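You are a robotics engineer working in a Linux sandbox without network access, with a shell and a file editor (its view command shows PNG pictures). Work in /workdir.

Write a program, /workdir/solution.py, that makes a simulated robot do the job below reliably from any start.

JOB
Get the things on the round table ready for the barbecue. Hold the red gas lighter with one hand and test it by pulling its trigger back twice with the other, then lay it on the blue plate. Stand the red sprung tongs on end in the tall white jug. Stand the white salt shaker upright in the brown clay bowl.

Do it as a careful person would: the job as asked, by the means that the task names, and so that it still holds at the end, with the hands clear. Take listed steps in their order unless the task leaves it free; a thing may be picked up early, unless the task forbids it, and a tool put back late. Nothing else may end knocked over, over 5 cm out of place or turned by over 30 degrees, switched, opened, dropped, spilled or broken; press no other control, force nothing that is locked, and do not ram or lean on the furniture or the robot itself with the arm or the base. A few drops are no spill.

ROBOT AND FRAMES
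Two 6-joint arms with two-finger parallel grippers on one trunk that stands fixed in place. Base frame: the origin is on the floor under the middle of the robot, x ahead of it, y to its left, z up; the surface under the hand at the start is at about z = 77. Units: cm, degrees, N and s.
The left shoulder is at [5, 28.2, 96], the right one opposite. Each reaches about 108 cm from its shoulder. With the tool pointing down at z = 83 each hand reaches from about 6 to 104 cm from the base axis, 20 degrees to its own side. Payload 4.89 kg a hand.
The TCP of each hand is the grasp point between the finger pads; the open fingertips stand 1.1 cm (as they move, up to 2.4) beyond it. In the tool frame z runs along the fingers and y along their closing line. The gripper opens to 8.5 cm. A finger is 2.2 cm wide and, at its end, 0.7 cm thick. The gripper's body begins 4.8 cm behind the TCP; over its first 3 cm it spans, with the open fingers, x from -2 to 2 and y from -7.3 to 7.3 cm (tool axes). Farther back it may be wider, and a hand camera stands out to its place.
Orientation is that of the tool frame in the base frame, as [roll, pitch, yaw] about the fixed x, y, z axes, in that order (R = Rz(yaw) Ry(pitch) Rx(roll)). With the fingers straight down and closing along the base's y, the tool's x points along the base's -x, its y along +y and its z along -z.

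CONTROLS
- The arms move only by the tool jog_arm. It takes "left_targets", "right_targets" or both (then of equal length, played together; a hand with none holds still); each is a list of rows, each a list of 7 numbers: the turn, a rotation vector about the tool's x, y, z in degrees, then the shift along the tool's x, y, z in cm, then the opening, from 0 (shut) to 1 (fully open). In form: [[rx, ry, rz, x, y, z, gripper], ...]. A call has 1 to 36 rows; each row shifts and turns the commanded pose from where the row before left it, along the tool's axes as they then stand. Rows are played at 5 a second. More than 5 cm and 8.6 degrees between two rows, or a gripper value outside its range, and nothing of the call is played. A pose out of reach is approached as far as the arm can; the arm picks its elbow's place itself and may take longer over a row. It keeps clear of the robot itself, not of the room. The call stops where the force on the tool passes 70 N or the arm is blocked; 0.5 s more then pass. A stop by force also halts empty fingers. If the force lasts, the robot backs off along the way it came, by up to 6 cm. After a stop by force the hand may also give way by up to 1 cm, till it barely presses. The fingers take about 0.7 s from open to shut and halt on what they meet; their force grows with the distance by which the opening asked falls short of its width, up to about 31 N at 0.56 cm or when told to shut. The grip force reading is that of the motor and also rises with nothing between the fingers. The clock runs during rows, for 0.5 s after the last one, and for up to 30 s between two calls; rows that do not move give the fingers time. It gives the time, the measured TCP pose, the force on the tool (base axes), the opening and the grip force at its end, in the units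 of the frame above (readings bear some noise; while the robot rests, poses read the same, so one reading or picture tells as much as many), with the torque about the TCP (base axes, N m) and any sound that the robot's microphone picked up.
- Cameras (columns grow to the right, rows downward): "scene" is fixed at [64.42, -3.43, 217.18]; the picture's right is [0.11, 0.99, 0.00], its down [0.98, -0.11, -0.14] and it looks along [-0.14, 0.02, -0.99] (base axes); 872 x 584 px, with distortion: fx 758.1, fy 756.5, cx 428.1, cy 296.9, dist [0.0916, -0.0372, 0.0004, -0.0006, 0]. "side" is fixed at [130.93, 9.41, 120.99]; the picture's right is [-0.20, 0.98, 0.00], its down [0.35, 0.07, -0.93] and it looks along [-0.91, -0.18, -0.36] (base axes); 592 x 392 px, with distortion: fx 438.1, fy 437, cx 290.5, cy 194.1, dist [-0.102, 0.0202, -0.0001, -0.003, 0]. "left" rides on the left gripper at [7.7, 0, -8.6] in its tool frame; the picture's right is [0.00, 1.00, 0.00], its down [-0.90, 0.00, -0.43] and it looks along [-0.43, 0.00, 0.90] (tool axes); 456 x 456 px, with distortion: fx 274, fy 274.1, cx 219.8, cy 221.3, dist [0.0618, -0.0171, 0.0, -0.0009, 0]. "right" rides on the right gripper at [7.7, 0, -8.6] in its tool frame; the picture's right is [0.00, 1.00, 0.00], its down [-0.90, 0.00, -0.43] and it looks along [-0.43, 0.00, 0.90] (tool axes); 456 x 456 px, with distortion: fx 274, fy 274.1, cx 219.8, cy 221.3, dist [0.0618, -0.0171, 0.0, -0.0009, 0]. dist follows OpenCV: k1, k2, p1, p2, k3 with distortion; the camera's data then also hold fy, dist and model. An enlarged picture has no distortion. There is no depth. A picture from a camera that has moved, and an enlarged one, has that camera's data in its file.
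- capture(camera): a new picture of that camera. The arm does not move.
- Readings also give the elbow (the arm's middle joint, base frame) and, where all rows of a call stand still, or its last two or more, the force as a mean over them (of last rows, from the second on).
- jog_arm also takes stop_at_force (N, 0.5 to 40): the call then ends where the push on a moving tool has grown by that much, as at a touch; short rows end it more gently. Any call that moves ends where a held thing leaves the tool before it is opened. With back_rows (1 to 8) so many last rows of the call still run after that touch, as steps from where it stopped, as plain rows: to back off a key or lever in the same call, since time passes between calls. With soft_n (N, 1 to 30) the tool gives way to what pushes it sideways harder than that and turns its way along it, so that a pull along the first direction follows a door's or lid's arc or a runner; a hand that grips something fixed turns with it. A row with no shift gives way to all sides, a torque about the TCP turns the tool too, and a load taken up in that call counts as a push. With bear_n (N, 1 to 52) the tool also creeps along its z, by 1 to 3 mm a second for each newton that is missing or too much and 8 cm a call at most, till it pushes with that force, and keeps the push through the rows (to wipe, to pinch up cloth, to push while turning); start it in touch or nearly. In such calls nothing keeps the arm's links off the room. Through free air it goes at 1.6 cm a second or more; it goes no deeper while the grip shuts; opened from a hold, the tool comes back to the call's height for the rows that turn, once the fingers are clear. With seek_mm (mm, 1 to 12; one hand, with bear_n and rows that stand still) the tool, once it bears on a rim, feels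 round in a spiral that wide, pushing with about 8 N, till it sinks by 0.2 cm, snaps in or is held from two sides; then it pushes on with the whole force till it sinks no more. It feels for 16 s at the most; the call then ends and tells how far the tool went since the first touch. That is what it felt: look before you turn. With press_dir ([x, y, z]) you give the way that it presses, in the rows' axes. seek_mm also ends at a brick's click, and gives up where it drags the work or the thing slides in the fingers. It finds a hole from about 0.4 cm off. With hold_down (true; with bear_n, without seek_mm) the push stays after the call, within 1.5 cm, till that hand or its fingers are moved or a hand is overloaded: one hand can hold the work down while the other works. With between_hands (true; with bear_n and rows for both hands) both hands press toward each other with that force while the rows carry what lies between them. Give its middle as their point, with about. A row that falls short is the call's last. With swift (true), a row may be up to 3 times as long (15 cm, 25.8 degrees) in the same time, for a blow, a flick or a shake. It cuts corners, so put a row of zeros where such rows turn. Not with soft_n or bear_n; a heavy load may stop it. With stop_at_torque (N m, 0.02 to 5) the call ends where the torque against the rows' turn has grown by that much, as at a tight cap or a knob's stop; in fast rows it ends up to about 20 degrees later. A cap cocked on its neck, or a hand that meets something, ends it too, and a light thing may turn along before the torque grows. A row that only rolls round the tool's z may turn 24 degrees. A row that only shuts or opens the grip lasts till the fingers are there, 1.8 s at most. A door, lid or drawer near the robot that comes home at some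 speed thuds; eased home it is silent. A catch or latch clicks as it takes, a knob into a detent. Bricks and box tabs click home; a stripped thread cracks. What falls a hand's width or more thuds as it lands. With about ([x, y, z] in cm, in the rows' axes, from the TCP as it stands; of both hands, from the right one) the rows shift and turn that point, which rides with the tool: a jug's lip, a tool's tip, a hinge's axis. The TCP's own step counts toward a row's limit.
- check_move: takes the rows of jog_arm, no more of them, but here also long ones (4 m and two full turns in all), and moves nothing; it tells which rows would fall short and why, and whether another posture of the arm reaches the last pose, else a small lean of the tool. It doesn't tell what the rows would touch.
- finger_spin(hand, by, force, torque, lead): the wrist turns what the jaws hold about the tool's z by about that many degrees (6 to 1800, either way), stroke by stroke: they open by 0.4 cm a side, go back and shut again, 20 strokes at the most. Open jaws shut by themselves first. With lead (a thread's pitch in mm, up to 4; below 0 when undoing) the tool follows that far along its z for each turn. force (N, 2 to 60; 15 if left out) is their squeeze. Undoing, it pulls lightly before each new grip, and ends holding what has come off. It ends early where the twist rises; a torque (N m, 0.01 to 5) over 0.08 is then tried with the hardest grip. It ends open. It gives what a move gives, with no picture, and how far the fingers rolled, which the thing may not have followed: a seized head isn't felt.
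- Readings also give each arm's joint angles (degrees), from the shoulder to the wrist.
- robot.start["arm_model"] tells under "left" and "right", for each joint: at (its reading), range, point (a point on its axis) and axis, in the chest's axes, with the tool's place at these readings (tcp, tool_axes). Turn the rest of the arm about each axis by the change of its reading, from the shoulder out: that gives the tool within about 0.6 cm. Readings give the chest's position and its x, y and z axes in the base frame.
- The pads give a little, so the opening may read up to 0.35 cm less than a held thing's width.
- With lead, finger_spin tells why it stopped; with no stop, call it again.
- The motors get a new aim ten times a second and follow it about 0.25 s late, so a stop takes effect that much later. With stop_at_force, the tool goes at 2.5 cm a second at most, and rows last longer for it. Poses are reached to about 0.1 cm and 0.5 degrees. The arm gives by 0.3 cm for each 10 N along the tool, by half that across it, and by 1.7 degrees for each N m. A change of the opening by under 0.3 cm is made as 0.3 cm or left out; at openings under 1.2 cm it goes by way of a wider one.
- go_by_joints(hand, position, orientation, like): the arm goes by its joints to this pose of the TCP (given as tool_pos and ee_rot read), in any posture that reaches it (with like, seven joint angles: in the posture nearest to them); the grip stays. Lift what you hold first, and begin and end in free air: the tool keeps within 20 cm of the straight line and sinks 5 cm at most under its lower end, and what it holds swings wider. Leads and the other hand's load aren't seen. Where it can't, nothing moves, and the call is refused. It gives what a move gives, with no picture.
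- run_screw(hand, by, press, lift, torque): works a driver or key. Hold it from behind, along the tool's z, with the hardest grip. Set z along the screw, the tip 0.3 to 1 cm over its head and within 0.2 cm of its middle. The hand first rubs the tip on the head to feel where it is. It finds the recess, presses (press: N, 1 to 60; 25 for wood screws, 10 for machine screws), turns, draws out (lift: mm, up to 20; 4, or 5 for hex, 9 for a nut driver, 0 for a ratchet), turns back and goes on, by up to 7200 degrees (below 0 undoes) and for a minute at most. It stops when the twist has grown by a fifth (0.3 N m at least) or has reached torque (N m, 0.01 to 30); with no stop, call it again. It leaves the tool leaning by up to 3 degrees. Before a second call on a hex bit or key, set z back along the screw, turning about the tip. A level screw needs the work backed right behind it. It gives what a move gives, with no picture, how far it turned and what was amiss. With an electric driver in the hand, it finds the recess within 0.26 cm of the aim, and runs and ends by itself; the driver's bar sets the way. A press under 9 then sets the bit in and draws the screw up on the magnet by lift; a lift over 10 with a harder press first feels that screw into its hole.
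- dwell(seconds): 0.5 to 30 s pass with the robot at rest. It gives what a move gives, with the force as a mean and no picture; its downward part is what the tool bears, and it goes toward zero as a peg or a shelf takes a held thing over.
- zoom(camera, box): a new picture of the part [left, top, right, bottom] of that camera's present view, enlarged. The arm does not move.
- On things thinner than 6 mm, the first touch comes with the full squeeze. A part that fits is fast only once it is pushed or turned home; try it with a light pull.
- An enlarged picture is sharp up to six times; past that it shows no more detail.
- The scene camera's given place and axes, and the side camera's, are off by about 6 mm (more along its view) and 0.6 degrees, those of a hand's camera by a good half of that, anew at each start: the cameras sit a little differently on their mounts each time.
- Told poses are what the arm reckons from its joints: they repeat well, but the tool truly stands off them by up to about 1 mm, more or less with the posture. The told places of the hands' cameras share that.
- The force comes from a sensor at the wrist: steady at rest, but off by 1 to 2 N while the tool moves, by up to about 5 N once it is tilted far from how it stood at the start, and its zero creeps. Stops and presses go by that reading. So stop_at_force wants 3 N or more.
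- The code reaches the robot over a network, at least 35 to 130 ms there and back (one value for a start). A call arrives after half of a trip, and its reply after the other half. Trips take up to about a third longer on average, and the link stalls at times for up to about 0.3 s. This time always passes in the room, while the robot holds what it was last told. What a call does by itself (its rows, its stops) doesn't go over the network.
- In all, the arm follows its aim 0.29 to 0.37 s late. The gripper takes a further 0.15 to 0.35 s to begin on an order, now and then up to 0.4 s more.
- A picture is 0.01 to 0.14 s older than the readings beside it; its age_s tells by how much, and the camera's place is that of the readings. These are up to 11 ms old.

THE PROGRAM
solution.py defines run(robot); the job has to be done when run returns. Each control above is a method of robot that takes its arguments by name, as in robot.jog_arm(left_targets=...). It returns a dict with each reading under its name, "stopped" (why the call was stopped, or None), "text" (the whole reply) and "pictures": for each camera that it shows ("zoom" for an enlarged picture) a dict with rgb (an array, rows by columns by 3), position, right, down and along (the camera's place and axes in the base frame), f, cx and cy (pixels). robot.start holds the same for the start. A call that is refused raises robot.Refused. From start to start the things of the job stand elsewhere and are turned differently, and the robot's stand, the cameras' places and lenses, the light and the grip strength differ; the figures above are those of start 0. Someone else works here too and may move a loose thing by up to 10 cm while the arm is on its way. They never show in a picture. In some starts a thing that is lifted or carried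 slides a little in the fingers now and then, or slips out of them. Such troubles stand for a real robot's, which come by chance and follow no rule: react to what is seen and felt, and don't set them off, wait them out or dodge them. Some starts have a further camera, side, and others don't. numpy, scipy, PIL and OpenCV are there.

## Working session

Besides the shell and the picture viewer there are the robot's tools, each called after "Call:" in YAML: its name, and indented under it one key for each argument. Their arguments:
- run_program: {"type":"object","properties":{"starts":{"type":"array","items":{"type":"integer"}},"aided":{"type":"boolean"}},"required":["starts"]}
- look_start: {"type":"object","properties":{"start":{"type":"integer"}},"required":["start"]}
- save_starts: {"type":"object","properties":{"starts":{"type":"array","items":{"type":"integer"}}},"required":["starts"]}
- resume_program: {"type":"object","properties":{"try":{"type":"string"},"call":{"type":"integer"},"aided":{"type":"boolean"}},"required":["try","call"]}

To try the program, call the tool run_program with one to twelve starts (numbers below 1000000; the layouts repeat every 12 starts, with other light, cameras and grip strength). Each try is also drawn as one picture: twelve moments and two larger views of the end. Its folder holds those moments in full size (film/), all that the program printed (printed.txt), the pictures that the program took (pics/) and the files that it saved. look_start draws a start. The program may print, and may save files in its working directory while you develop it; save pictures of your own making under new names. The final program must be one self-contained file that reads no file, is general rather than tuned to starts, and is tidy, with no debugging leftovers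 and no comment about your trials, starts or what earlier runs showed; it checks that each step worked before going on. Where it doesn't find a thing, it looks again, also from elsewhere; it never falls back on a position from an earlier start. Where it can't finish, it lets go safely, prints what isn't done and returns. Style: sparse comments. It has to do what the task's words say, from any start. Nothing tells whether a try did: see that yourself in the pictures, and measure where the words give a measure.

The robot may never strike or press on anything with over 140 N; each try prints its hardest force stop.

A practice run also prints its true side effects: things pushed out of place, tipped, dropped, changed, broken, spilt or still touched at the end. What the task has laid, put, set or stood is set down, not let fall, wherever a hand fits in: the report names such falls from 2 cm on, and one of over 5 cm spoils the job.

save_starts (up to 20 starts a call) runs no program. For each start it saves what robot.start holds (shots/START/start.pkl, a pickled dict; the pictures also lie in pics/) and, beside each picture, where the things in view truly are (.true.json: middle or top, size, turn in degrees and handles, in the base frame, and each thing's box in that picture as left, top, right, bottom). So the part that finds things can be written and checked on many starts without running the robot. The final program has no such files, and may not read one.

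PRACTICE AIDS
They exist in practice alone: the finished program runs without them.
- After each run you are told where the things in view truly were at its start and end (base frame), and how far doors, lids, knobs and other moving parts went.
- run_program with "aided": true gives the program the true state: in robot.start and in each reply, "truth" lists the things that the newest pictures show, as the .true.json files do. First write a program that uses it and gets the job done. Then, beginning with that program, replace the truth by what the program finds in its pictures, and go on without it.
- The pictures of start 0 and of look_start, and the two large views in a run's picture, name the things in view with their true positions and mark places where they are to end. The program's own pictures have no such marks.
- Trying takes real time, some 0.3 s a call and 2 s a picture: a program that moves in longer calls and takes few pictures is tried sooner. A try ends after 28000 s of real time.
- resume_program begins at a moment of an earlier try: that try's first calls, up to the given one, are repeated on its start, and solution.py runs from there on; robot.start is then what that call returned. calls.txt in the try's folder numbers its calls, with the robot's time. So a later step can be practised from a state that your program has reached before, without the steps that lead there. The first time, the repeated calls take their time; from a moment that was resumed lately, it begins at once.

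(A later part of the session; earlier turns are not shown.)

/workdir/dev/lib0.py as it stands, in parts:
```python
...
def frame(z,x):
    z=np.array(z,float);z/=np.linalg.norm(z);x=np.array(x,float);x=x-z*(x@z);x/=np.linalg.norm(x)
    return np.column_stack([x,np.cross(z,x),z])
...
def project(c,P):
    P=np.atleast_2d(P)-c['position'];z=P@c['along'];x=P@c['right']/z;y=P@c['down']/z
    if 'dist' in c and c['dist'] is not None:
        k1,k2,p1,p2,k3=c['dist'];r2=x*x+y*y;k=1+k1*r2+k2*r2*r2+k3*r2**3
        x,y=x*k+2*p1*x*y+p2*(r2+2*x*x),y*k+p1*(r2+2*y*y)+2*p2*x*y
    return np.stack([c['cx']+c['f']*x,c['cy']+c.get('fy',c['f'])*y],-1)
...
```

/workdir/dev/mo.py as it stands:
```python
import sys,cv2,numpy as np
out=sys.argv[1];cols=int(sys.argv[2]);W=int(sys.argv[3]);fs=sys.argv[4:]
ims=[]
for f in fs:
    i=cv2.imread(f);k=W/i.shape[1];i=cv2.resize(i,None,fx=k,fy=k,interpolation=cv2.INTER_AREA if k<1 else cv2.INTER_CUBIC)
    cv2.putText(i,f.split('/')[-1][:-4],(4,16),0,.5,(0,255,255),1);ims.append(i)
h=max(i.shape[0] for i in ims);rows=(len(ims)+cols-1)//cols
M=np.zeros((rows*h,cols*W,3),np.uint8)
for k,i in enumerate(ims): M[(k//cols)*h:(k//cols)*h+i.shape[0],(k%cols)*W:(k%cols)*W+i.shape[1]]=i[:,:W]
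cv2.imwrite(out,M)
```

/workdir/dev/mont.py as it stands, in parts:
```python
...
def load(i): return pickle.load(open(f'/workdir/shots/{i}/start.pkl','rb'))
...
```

```bash
cd /workdir; R=$(ls -d runs/* | tail -1); cut -c1-300 $R/printed.txt | head -70;  python3 dev/mo.py dev/a.png 4 480 $(ls $R/pics/*.png | tail -n +5)
```

```text
move right [70. -5. 92.] err [-0.05  0.07  0.05] 0.3 F [-0.5, 0.1, 0.2] open 8.51 0.1 t 3.2 q [19.7, 37.5, 0.0, 72.7, 110.3, 90.2, -70.2]
move right [70. -5. 92.] err [ 0.   -0.12  0.  ] 0.3 F [-0.2, 0.2, -0.4] open 8.51 0.1 t 6.3 q [19.5, 37.5, 0.0, 72.7, 110.1, 90.0, 19.2]
grip right 0.4 open 3.4 0.1 F [0.2, 0.4, -0.3] t 7.9 None
grip right 0 open 0.0 24.2 F [0.4, 0.4, -0.2] t 9.5 None
move right [ 60 -20 105] err [ 0.06 -0.02  0.01] 0.24 F [-0.3, 0.4, -0.1] open 8.51 0.0 t 11.4 q [8.8, 11.5, 0.0, 91.0, 102.5, 89.8, 8.9]
move right [40.42 -5.78 94.94] err [-0.02  0.05  0.13] 0.41 F [-0.5, 0.2, 0.0] open 4.72 0.1 t 14.6 q [30.9, 5.4, 0.0, 113.5, 118.5, 89.9, -59.1]
move right [40.42 -5.78 85.94] err [ 0.    0.03 -0.02] 0.3 F [-1.0, 2.5, 0.3] open 4.72 0.0 t 17.6 q [24.5, 20.5, 0.0, 107.7, 106.8, 77.4, -150.9]
move right [40.42 -5.78 79.94] err [-0.01  0.03 -0.03] 0.32 F [-0.8, 1.5, 0.5] open 4.72 0.0 t 18.8 q [24.4, 26.5, 0.0, 110.2, 114.7, 77.1, -151.0]
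grip right 0 open 2.59 31.4 F [-1.1, 1.8, 0.2] t 20.9 None
move right [40.42 -5.78 94.94] err [-0.05 -0.01  0.01] 0.22 F [-1.2, 1.2, -1.0] open 2.59 30.9 t 22.5 q [24.4, 14.0, 0.0, 101.2, 93.3, 77.2, -151.0]
K [-3.29079419  0.06797123  1.54557703]
move right [48. -8. 93.] err [ 0.08 -0.04  0.05] 0.35 F [-0.8, 0.9, 0.4] open 2.59 30.7 t 25.4 q [8.8, 7.7, 0.0, 124.6, 138.5, 55.4, -79.6]
move left [ 48.     6.32 101.67] err [ 0.03 -0.02 -0.05] 0.23 F [0.1, 0.8, 0.2] open 0.0 25.0 t 28.5 q [30.2, 12.1, 0.0, 94.5, 101.4, 98.7, -59.6]
{'name': 'lighter trigger', 'centre': [48.0, -4.4, 93.3], 'moves': 'slides', 'axis': [0.0, 0.17, -0.99], 'now': -0.0, 'shut_open': [0.0, 0.4]} [47.99512197 -4.45923559 93.67743669]
move left [48.   -5.05 97.03] err [0.07 0.25 0.31] 2.32 F [0.6, 16.7, 7.3] open 0.0 24.9 t 30.3 q [38.2, 23.5, 0.0, 85.7, 104.6, 96.2, -51.4]
None None [48.04, -5.08, 98.4] [-1.1, 1.1, 0.3] {'name': 'gas lighter', 'centre': [48.1, -1.8, 92.4], 'size': [18.5, 2.6, 2.2], 'yaw': 90.0, 'tilt': 13, 'foot_top_z': [89.3, 95.6]}
None None [48.08, -5.0, 98.25] [-0.6, 1.5, -0.4] {'name': 'gas lighter', 'centre': [48.1, -1.8, 92.4], 'size': [18.5, 2.6, 2.2], 'yaw': 90.0, 'tilt': 13, 'foot_top_z': [89.2, 95.6]}
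move left [ 48.   13.5 107. ] err [-0.01  0.05  0.  ] 0.22 F [-0.1, 0.7, 0.2] open 0.0 25.0 t 38.8 q [23.2, 3.9, 0.0, 96.2, 96.1, 99.0, -66.4]
move left [ 50  25 110] err [ 0.07 -0.08 -0.01] 0.1 F [-0.3, -0.4, 0.0] open 8.51 0.1 t 41.9 q [4.7, -5.0, 0.0, 101.1, 96.1, 89.9, 4.7]
move right [ 52.6  -35.36  83.64] err [-0.01 -0.06  0.04] 0.29 F [-0.9, 1.3, 0.1] open 2.59 30.6 t 44.2 q [-21.0, 13.4, 0.0, 126.6, 130.3, 67.0, -113.0]
STOP stopped in row 13 (right hand): the force on the tool changed by as much as was asked; the commanded pose now lies on the row's line, as far along as the tool got
move right [ 52.6  -35.36  79.64] err [ 0.02 -0.01  1.83] 0.27 F [-1.2, 1.5, 1.5] open 2.59 30.8 t 47.4 q [-21.0, 16.2, 0.0, 127.8, 134.7, 66.9, -113.0]
{'name': 'gas lighter', 'centre': [52.6, -29.0, 79.6], 'size': [18.5, 2.6, 2.2], 'yaw': 90.0, 'tilt': 0, 'foot_top_z': [78.4, 80.8]}
grip right 0.55 open 4.68 0.1 F [-0.8, 1.1, 1.2] t 48.8 None
move right [ 52.6  -35.36 100.64] err [-0.01  0.    0.08] 0.35 F [-0.7, 1.1, 0.7] open 4.68 0.1 t 50.5 q [-21.1, -2.4, 0.0, 113.6, 102.0, 66.8, -112.7]
{'name': 'tongs', 'centre': [38.1, 11.2, 78.5], 'size': [26.9, 4.5, 3.0], 'yaw': -146.0, 'tilt': 0, 'foot_top_z': [77.0, 80.0], 'handles': [[40.0, 14.1, 78.5]]}
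move left [ 43.08  14.97 101.94] err [ 0.04 -0.01  0.04] 0.37 F [0.1, -0.7, -0.6] open 5.99 0.1 t 52.5 q [8.7, 0.5, 0.0, 106.8, 90.7, 71.5, 47.1]
```

View /workdir/dev/a.png

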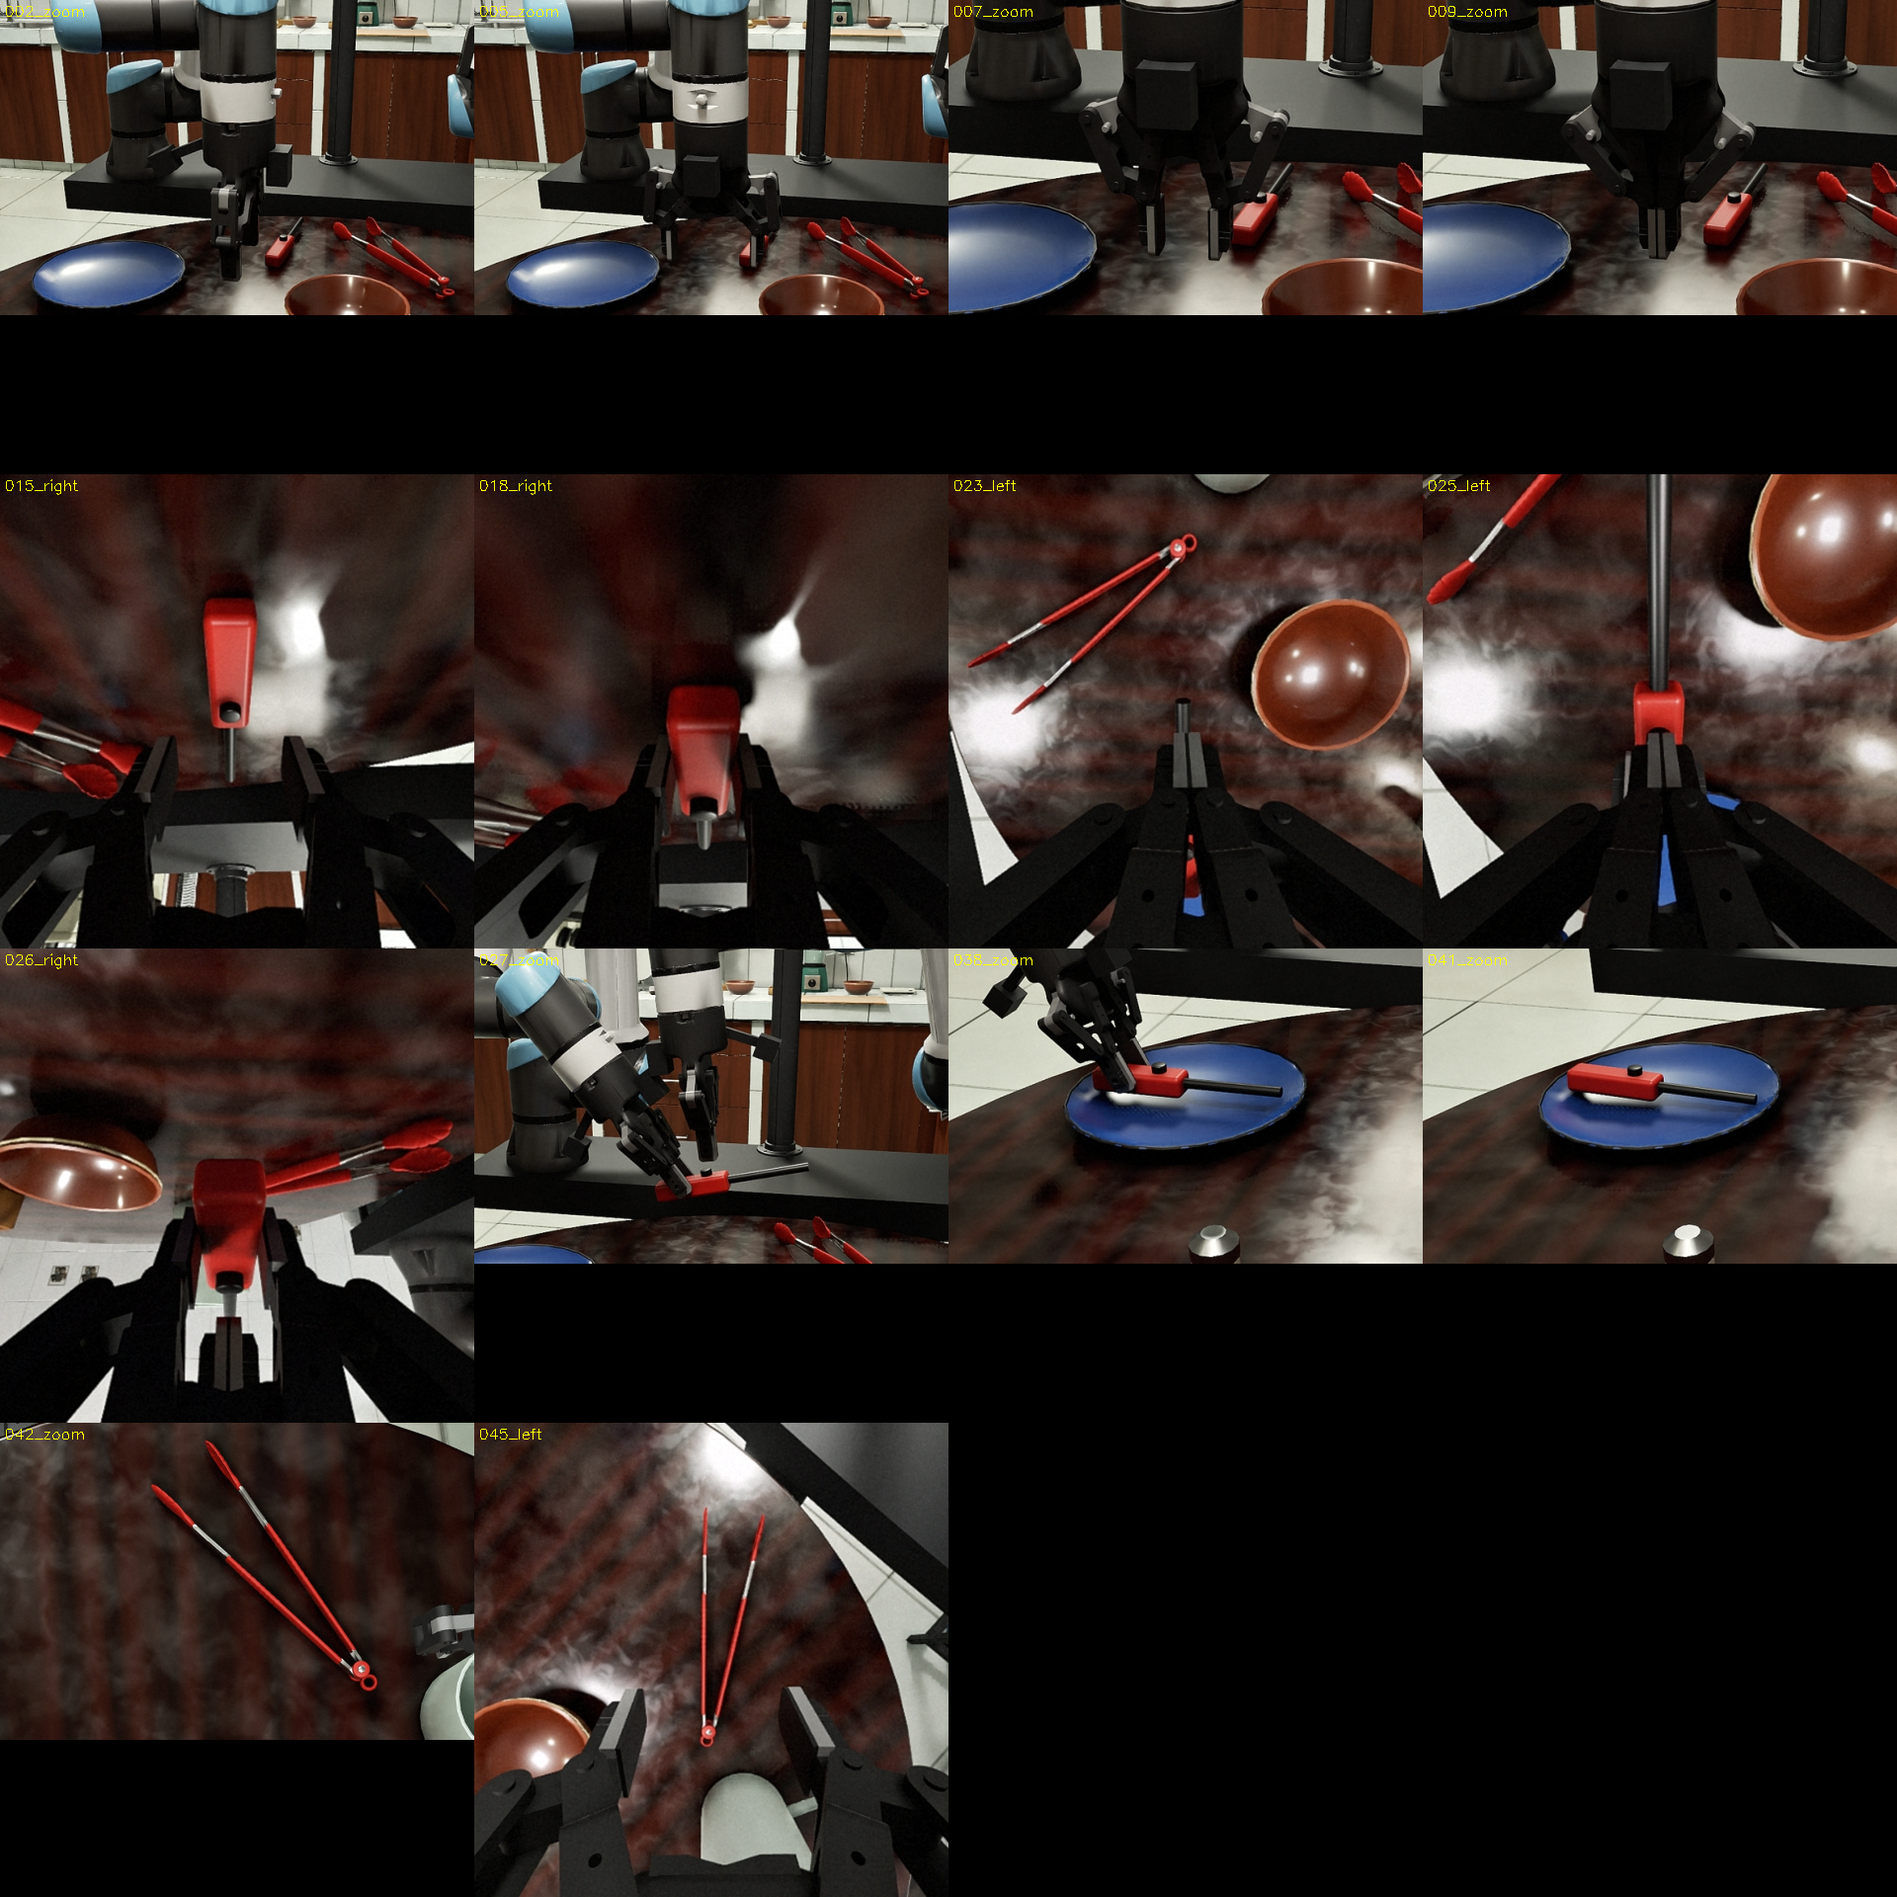

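```bash
cd /workdir; cat > dev/rect.py <<'E'
import json,sys,cv2,numpy as np
sys.path.insert(0,'/workdir/dev')
from lib0 import project
def loadpic(f):
    c=json.load(open(f[:-4]+'.json'));c={k:(np.array(v) if isinstance(v,list) else v) for k,v in c.items()};c['rgb']=cv2.imread(f)[...,::-1].copy();return c
def rect(c,O,a,b,ra,rb,k=24,gamma=.55,grid=True):
    A,B=np.meshgrid(np.arange(ra[0],ra[1],1/k),np.arange(rb[0],rb[1],1/k))
    P=np.array(O)+A[...,None]*np.array(a)+B[...,None]*np.array(b)
    uv=project(c,P.reshape(-1,3)).reshape(*A.shape,2).astype(np.float32)
    im=cv2.remap(c['rgb'],uv[...,0],uv[...,1],cv2.INTER_CUBIC)
    im=(255*(im/255.)**gamma).astype(np.uint8)
    if grid:
        o=im.copy()
        for v in range(int(np.ceil(ra[0])),int(ra[1])+1):
            if v%2==0: x=int((v-ra[0])*k);cv2.line(o,(x,0),(x,9999),(0,255,0),1);cv2.putText(im,str(v),(x+2,12),0,.4,(255,255,0),1);cv2.putText(o,str(v),(x+2,12),0,.4,(255,255,0),1)
        for v in range(int(np.ceil(rb[0])),int(rb[1])+1):
            if v%2==0: y=int((v-rb[0])*k);cv2.line(o,(0,y),(9999,y),(0,255,0),1);cv2.putText(im,str(v),(2,y-2),0,.4,(255,255,0),1);cv2.putText(o,str(v),(2,y-2),0,.4,(255,255,0),1)
        im=cv2.addWeighted(im,.7,o,.3,0)
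    return im
E
python3 - <<'E'
import sys;sys.path.insert(0,'/workdir/dev')
from rect import *
D='/workdir/runs/005_start0/pics/'
a=rect(loadpic(D+'002_zoom.png'),[70,-5,92],[0,1,0],[0,0,-1],(-12,9),(-20,4))
b=rect(loadpic(D+'005_zoom.png'),[70,-5,92],[0,1,0],[0,0,-1],(-9,9),(-20,4))
c=rect(loadpic(D+'007_zoom.png'),[70,-5,92],[0,1,0],[0,0,-1],(-8,8),(-20,4))
d=rect(loadpic(D+'009_zoom.png'),[70,-5,92],[0,1,0],[0,0,-1],(-8,8),(-20,4))
cv2.imwrite('/workdir/dev/a.png',np.hstack([a,b,c,d])[...,::-1])
E
```

```text
(no output)
```

View /workdir/dev/a.png

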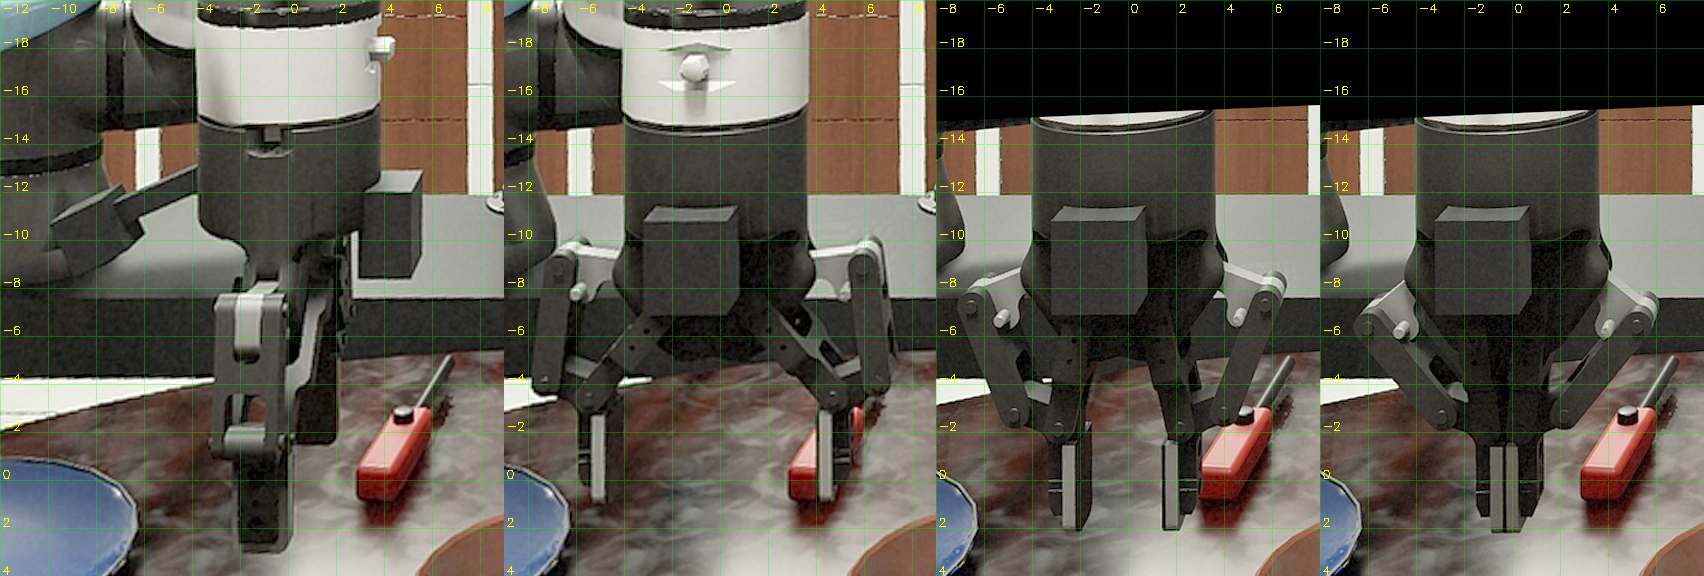

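```bash
mkdir -p /workdir/src; cd /workdir; cat > src/geom.py <<'E'
"""Barbecue table: test the lighter and lay it on the plate, stand the tongs in the jug, the salt in the bowl.

Units are cm, degrees and N. Poses are 4 x 4 matrices in the base frame.
"""
import itertools

import cv2
import numpy as np
from scipy.optimize import minimize
from scipy.spatial.transform import Rotation

TABLE = 77.0
HANDS = ("right", "left")
OTHER = {"right": "left", "left": "right"}
FULL_OPEN = 8.5


# ---------------------------------------------------------------- poses

def shift(x=0.0, y=0.0, z=0.0):
    T = np.eye(4)
    T[:3, 3] = x, y, z
    return T


def turn(axis, degrees):
    i = "xyz".index(axis)
    j, k = (i + 1) % 3, (i + 2) % 3
    c, s = np.cos(np.radians(degrees)), np.sin(np.radians(degrees))
    T = np.eye(4)
    T[j, j], T[j, k], T[k, j], T[k, k] = c, -s, s, c
    return T


def inverse(T):
    return np.linalg.inv(T)


def apply(T, points):
    return np.asarray(points, float) @ T[:3, :3].T + T[:3, 3]


def on_table(x, y, yaw=0.0):
    return shift(x, y, TABLE) @ turn("z", yaw)


def heading(T):
    return np.degrees(np.arctan2(T[1, 0], T[0, 0]))


def apart(A, B):
    """Distance and angle between two poses."""
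    cos = (np.trace(A[:3, :3].T @ B[:3, :3]) - 1) / 2
    return np.linalg.norm(A[:3, 3] - B[:3, 3]), np.degrees(np.arccos(np.clip(cos, -1, 1)))


def straight(A, B, step=4.0, angle=7.5):
    """Poses along the straight way from A to B, without A."""
    d, a = apart(A, B)
    n = int(max(1, np.ceil(d / step), np.ceil(a / angle)))
    vec = Rotation.from_matrix(A[:3, :3].T @ B[:3, :3]).as_rotvec()
    parts = np.arange(1, n + 1)[:, None] / n
    out = np.tile(np.eye(4), (n, 1, 1))
    out[:, :3, :3] = A[:3, :3] @ Rotation.from_rotvec(parts * vec).as_matrix()
    out[:, :3, 3] = A[:3, 3] + parts * (B[:3, 3] - A[:3, 3])
    return list(out)


def pointing(lean, camera_ahead=False):
    """Tool pointing down and leaning toward +x, with its camera on the -x side unless ahead."""
    return turn("y", 180 - lean) @ turn("z", 180 * camera_ahead)


def chain(a, b, radius, n):
    return [(*p, radius) for p in np.linspace(a, b, n)]


def moved(T, spheres):
    return np.column_stack([apply(T, spheres[:, :3]), spheres[:, 3]])


def sphere_gap(a, b):
    return (np.linalg.norm(a[:, None, :3] - b[None, :, :3], axis=2) - a[:, None, 3] - b[None, :, 3]).min()


def post_gap(spheres, posts):
    """Least gap between spheres (x, y, z, r) and upright cylinders (x, y, top, r)."""
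    if not len(posts):
        return np.inf
    side = np.hypot(spheres[:, None, 0] - posts[:, 0], spheres[:, None, 1] - posts[:, 1]) - posts[:, 3]
    above = spheres[:, None, 2] - posts[:, 2]
    gap = np.hypot(np.maximum(side, 0), np.maximum(above, 0)) + np.minimum(np.maximum(side, above), 0)
    return (gap - spheres[:, None, 3]).min()


# ---------------------------------------------------------------- the robot's build

UPPER_ARM, FOREARM, WRIST_OFFSET, WRIST, HAND_LENGTH = 42.5, 39.2, 13.4, 10.0, 24.2
JOINT_RANGE = np.array([[-170, 170], [-95, 112], [4, 164], [-66, 273], [10, 170], [-175, 175]])
STAND = np.array([(0, y, 80, 18) for y in range(-45, 46, 10)] + [(-4, 0, 200, 5)], float)
FINGER_SPHERES = 12


def finger_reach(opening):
    return np.interp(opening, [2.6, 4.3, 6.0, 8.5], [2.4, 2.2, 1.9, 1.1])


def hand_spheres(opening):
    tip, y = finger_reach(opening), opening / 2
    knuckle = np.array([0, 4.7 + 0.12 * opening, tip - 9.0 - 0.13 * opening])
    pads = [(x, s * (y + out), tip - back, r) for s in (-1, 1) for x in (-0.5, 0.5)
            for out, back, r in ((0.35, 0.6, 0.6), (0.65, 1.9, 0.75), (0.7, 3.2, 0.8))]
    links = [p for s in (-1, 1) for p in chain((0, s * (y + 1.4), tip - 5.3), knuckle * (1, s, 1), 1.9, 3)]
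    body = chain((0, -2, -7), (0, 2, -7), 2.3, 3) + chain((0, 0, -11.7), (0, 0, -26), 4.1, 6)
    box = [(-4.4, y, z, 1.5) for y in (-0.7, 0.7) for z in (-9.3, -11.3)]
    camera = [(8.3, 0, -10.3, 2.3), (5.3, 0, -12.2, 1.2)]
    return np.array(pads + links + body + box + camera)


class Arm:
    """Kinematics of one arm, elbow up; the left arm is the right one's mirror image."""

    def __init__(self, hand, start):
        self.mirror = np.array([1, 1 if hand == "right" else -1, 1])
        self.base = np.add(start["chest position"], start["arm_model"][hand]["point"][0])

    def joints(self, T):
        z, x = T[:3, 2] * self.mirror, T[:3, 0] * self.mirror
        w = (T[:3, 3] - self.base) * self.mirror - HAND_LENGTH * z
        radius = np.hypot(w[0], w[1])
        if radius < WRIST_OFFSET + 6:
            return None
        pan = np.arctan2(w[1], w[0]) - np.arcsin(WRIST_OFFSET / radius)
        ahead, inward = np.array([np.cos(pan), np.sin(pan), 0]), np.array([-np.sin(pan), np.cos(pan), 0])
        pitch = np.arctan2(z @ ahead, -z[2])
        link = np.cos(pitch) * ahead + (0, 0, np.sin(pitch))
        w = w - WRIST * link
        cos = ((w @ ahead) ** 2 + w[2] ** 2 - UPPER_ARM ** 2 - FOREARM ** 2) / (2 * UPPER_ARM * FOREARM)
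        if abs(cos) > 1:
            return None
        elbow = np.arccos(cos)
        lift = np.arctan2(w @ ahead, w[2]) - np.arctan2(FOREARM * np.sin(elbow), UPPER_ARM + FOREARM * cos)
        roll = np.arctan2(link @ T[:3, 1] * 0 + (link * self.mirror) @ T[:3, 1] * self.mirror[1], -link @ x)
        return np.degrees([pan, lift, elbow, lift + elbow + pitch, np.arccos(z @ inward), roll])

    def frames(self, q):
        shoulder = turn("z", q[0]) @ turn("y", q[1])
        elbow = shoulder @ shift(z=UPPER_ARM) @ turn("y", q[2])
        wrist = elbow @ shift(z=FOREARM) @ turn("y", -q[3]) @ shift(y=WRIST_OFFSET)
        tool = wrist @ shift(x=WRIST) @ turn("x", 90 - q[4]) @ pointing(0) @ turn("z", q[5]) @ shift(z=HAND_LENGTH)
        flip = np.diag([*self.mirror, 1])
        return [shift(*self.base) @ flip @ T for T in (shoulder, elbow, wrist, tool @ flip)]

    def pose(self, q):
        return self.frames(q)[3]

    LINKS = [np.array(chain((0, 2, 0), (0, 15, 0), 6.5, 3) + chain((0, 13.8, 7), (0, 13.8, 36), 5.2, 8)),
             np.array(chain((0, 2, 0), (0, 15, 0), 6.3, 4) + chain((0, 0.7, 6), (0, 0.7, 34), 4.1, 9)),
             np.array(chain((0, -14.5, 0), (0, -3, 0), 4.4, 4) + chain((-2, 0, 0), (7, 0, 0), 4.4, 4))]

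    def spheres(self, q):
        """Upper arm, forearm and wrist."""
        return [moved(T, link) for T, link in zip(self.frames(q), self.LINKS)]

    @staticmethod
    def slack(q):
        """Room to the joints' ends, 4 degrees counting as 1 cm."""
        return min((q - JOINT_RANGE[:, 0]).min(), (JOINT_RANGE[:, 1] - q).min()) / 4

    def by_joints(self, A, B):
        qa, qb = self.joints(A), self.joints(B)
        if qa is None or qb is None:
            return None
        fine = [self.pose(q) for q in np.linspace(qa, qb, 9)]
        n = max(len(straight(a, b, 1, 2)) for a, b in zip(fine, fine[1:])) * 8 // 4 + 1
        return [self.pose(q) for q in np.linspace(qa, qb, n + 1)[1:]]
E
python3 - <<'E'
import re
s=open('/workdir/src/geom.py').read()
s=s.replace("link @ T[:3, 1] * 0 + (link * self.mirror) @ T[:3, 1] * self.mirror[1], -link @ x","link @ y, -link @ x")
s=s.replace("z, x = T[:3, 2] * self.mirror, T[:3, 0] * self.mirror","x, y, z = T[:3, :3].T * self.mirror * self.mirror[:, None]")
open('/workdir/src/geom.py','w').write(s)
E
cat > dev/t1.py <<'E'
import sys,pickle,time;sys.path[:0]=['/workdir/src','/workdir/dev']
from geom import *
from lib0 import project
ims=[]
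for i in (4,10):
    s=pickle.load(open(f'/workdir/shots/{i}/start.pkl','rb'))
    c=s['pictures']['scene'];im=c['rgb'].copy()
    for h in HANDS:
        a=Arm(h,s);T=shift(*s[h+'_tool_pos']);T[:3,:3]=Rotation.from_euler('xyz',s[h+'_ee_rot'],degrees=True).as_matrix()
        q=a.joints(T);print(q.round(1),s[h+'_joint angles'],apart(a.pose(q),T))
        T2=T@turn('x',20)@turn('y',30)@turn('z',70);print(apart(a.pose(a.joints(T2)),T2))
        for p in np.vstack(a.spheres(q)+[moved(T,hand_spheres(8.5))]):
            uv=project(c,p[:3])[0];r=p[3]*c['f']/((p[:3]-c['position'])@c['along'])
            cv2.circle(im,tuple(int(v) for v in uv),int(r),(0,255,0),1)
    for p in STAND:
        P=[[p[0]+p[3]*np.cos(t),p[1]+p[3]*np.sin(t),80] for t in np.linspace(0,6.3,30)]
        cv2.polylines(im,[project(c,np.array(P)).astype(np.int32)],0,(255,255,0))
    ims.append(im)
cv2.imwrite('/workdir/dev/a.png',np.hstack(ims)[...,::-1])
t=time.time()
for k in range(1000): q=a.joints(T2);a.spheres(q);moved(T,hand_spheres(5))
print(time.time()-t)
E
python3 dev/t1.py
```

```text
[-20.5   9.2  91.4 100.5  90.  -20.6] [-20.6, 9.1, 0.0, 91.4, 100.5, 90.0, -20.6] (np.float64(7.105427357601002e-15), np.float64(0.0))
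(np.float64(1.0048591735576161e-14), np.float64(0.0))
[ 25.1  18.   84.7 102.7  90.   25.1] [25.1, 18.0, 0.0, 84.7, 102.7, 90.0, 25.1] (np.float64(1.865174681370263e-14), np.float64(0.0))
(np.float64(7.588599744428075e-15), np.float64(0.0))
[-18.8   7.7  86.   93.6  89.9 -18.7] [-18.8, 7.7, 0.0, 86.0, 93.6, 90.0, -18.7] (np.float64(1.5888218580782548e-14), np.float64(0.0))
(np.float64(7.105427357601002e-15), np.float64(0.0))
[13.   3.5 91.  94.4 90.  13. ] [13.0, 3.4, 0.0, 91.0, 94.4, 90.0, 13.0] (np.float64(7.105427357601002e-15), np.float64(0.0))
(np.float64(1.4210854715202004e-14), np.float64(1.2074182697257333e-06))
0.2393019199371338
```

View /workdir/dev/a.png

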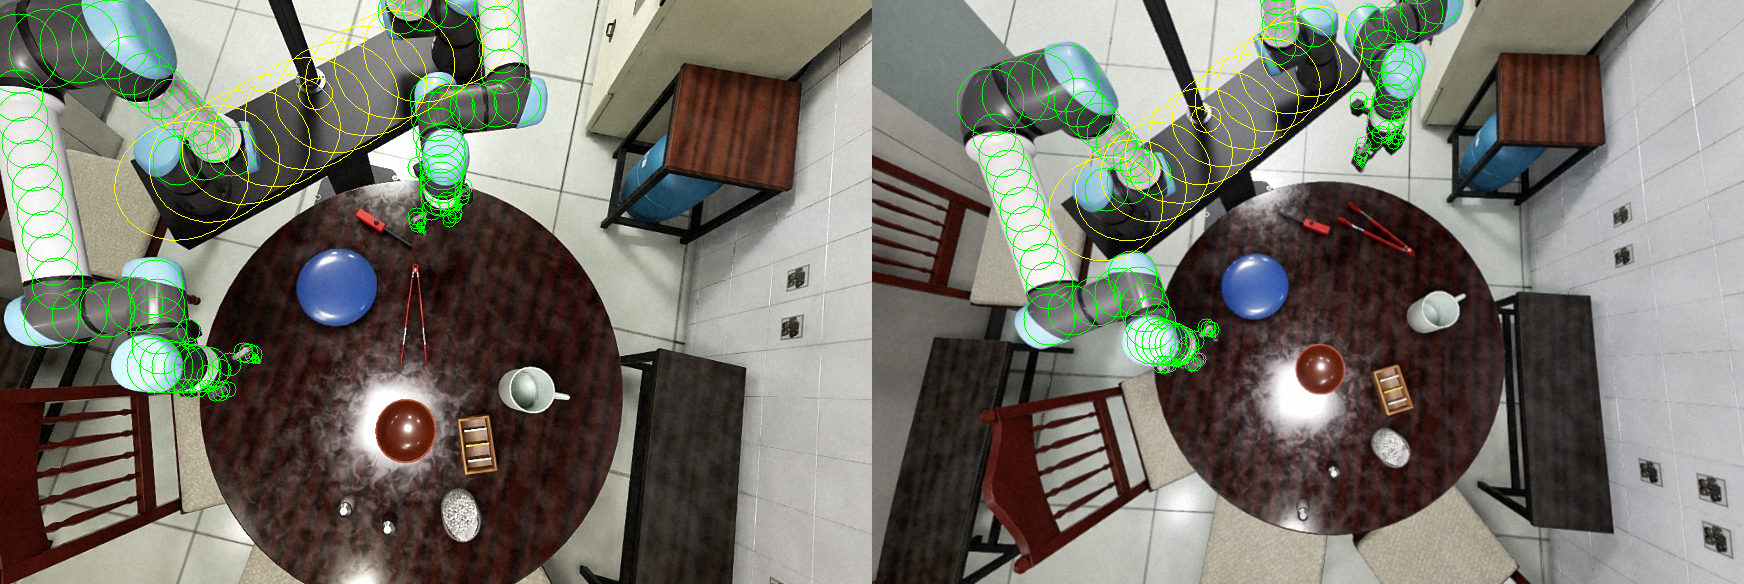

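```bash
cd /workdir; cat >> dev/lib0.py <<'E'
def ray(c,uv):
    K=np.array([[c['f'],0,c['cx']],[0,c.get('fy',c['f']),c['cy']],[0,0,1]])
    n=cv2.undistortPoints(np.array(uv,float).reshape(-1,1,2),K,np.array(c.get('dist',[0,0,0,0,0]),float)).reshape(-1,2)
    return n[:,:1]*c['right']+n[:,1:]*c['down']+c['along']
def back(c,uv,z):
    d=ray(c,uv);return c['position']+d*((z-c['position'][2])/d[:,2:])
E
python3 - <<'E'
import sys,pickle;sys.path[:0]=['/workdir/src','/workdir/dev']
from lib0 import *
L=lambda i:pickle.load(open(f'/workdir/shots/{i}/start.pkl','rb'))['pictures']['scene']
c=L(4);print('cab4',back(c,[[588,133],[600,20],[622,138]],0).round(), 'wall',back(c,[[665,300],[655,350]],0).round())
print('table4',back(c,[[201,390],[622,380],[400,181]],77).round())
c=L(10);print('cab10',back(c,[[1422-872,123],[1440-872,0]],0).round(),'wall',back(c,[[1521-872,220],[1519-872,290]],0).round())
for z in (95,105,115): print('chair10',z,back(c,[[985-872,413],[1008-872,565]],z).round())
print('table10',back(c,[[1155-872,360],[1504-872,360],[1330-872,182],[1330-872,534]],77).round())
c=L(3);print('wall3',back(c,[[1590-872,740-584],[1744-872,790-584]],0).round())
E
```

```text
cab4 [[ 25. 114.   0.]
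 [-23. 156.   0.]
 [ 36. 126.   0.]] wall [[110.  93.   0.]
 [125.  75.   0.]]
table4 [[ 54. -68.  77.]
 [112.  26.  77.]
 [ 31.   7.  77.]]
cab10 [[ 23. 113.   0.]
 [-28. 177.   0.]] wall [[100. 111.   0.]
 [126.  82.   0.]]
chair10 95 [[  36.  -99.   95.]
 [  69. -113.   95.]]
chair10 105 [[  41.  -92.  105.]
 [  70. -105.  105.]]
chair10 115 [[ 45. -86. 115.]
 [ 72. -97. 115.]]
table10 [[ 49. -64.  77.]
 [121.  18.  77.]
 [ 40.  18.  77.]
 [121. -56.  77.]]
wall3 [[ 51. 163.   0.]
 [ 96. 200.   0.]]
```

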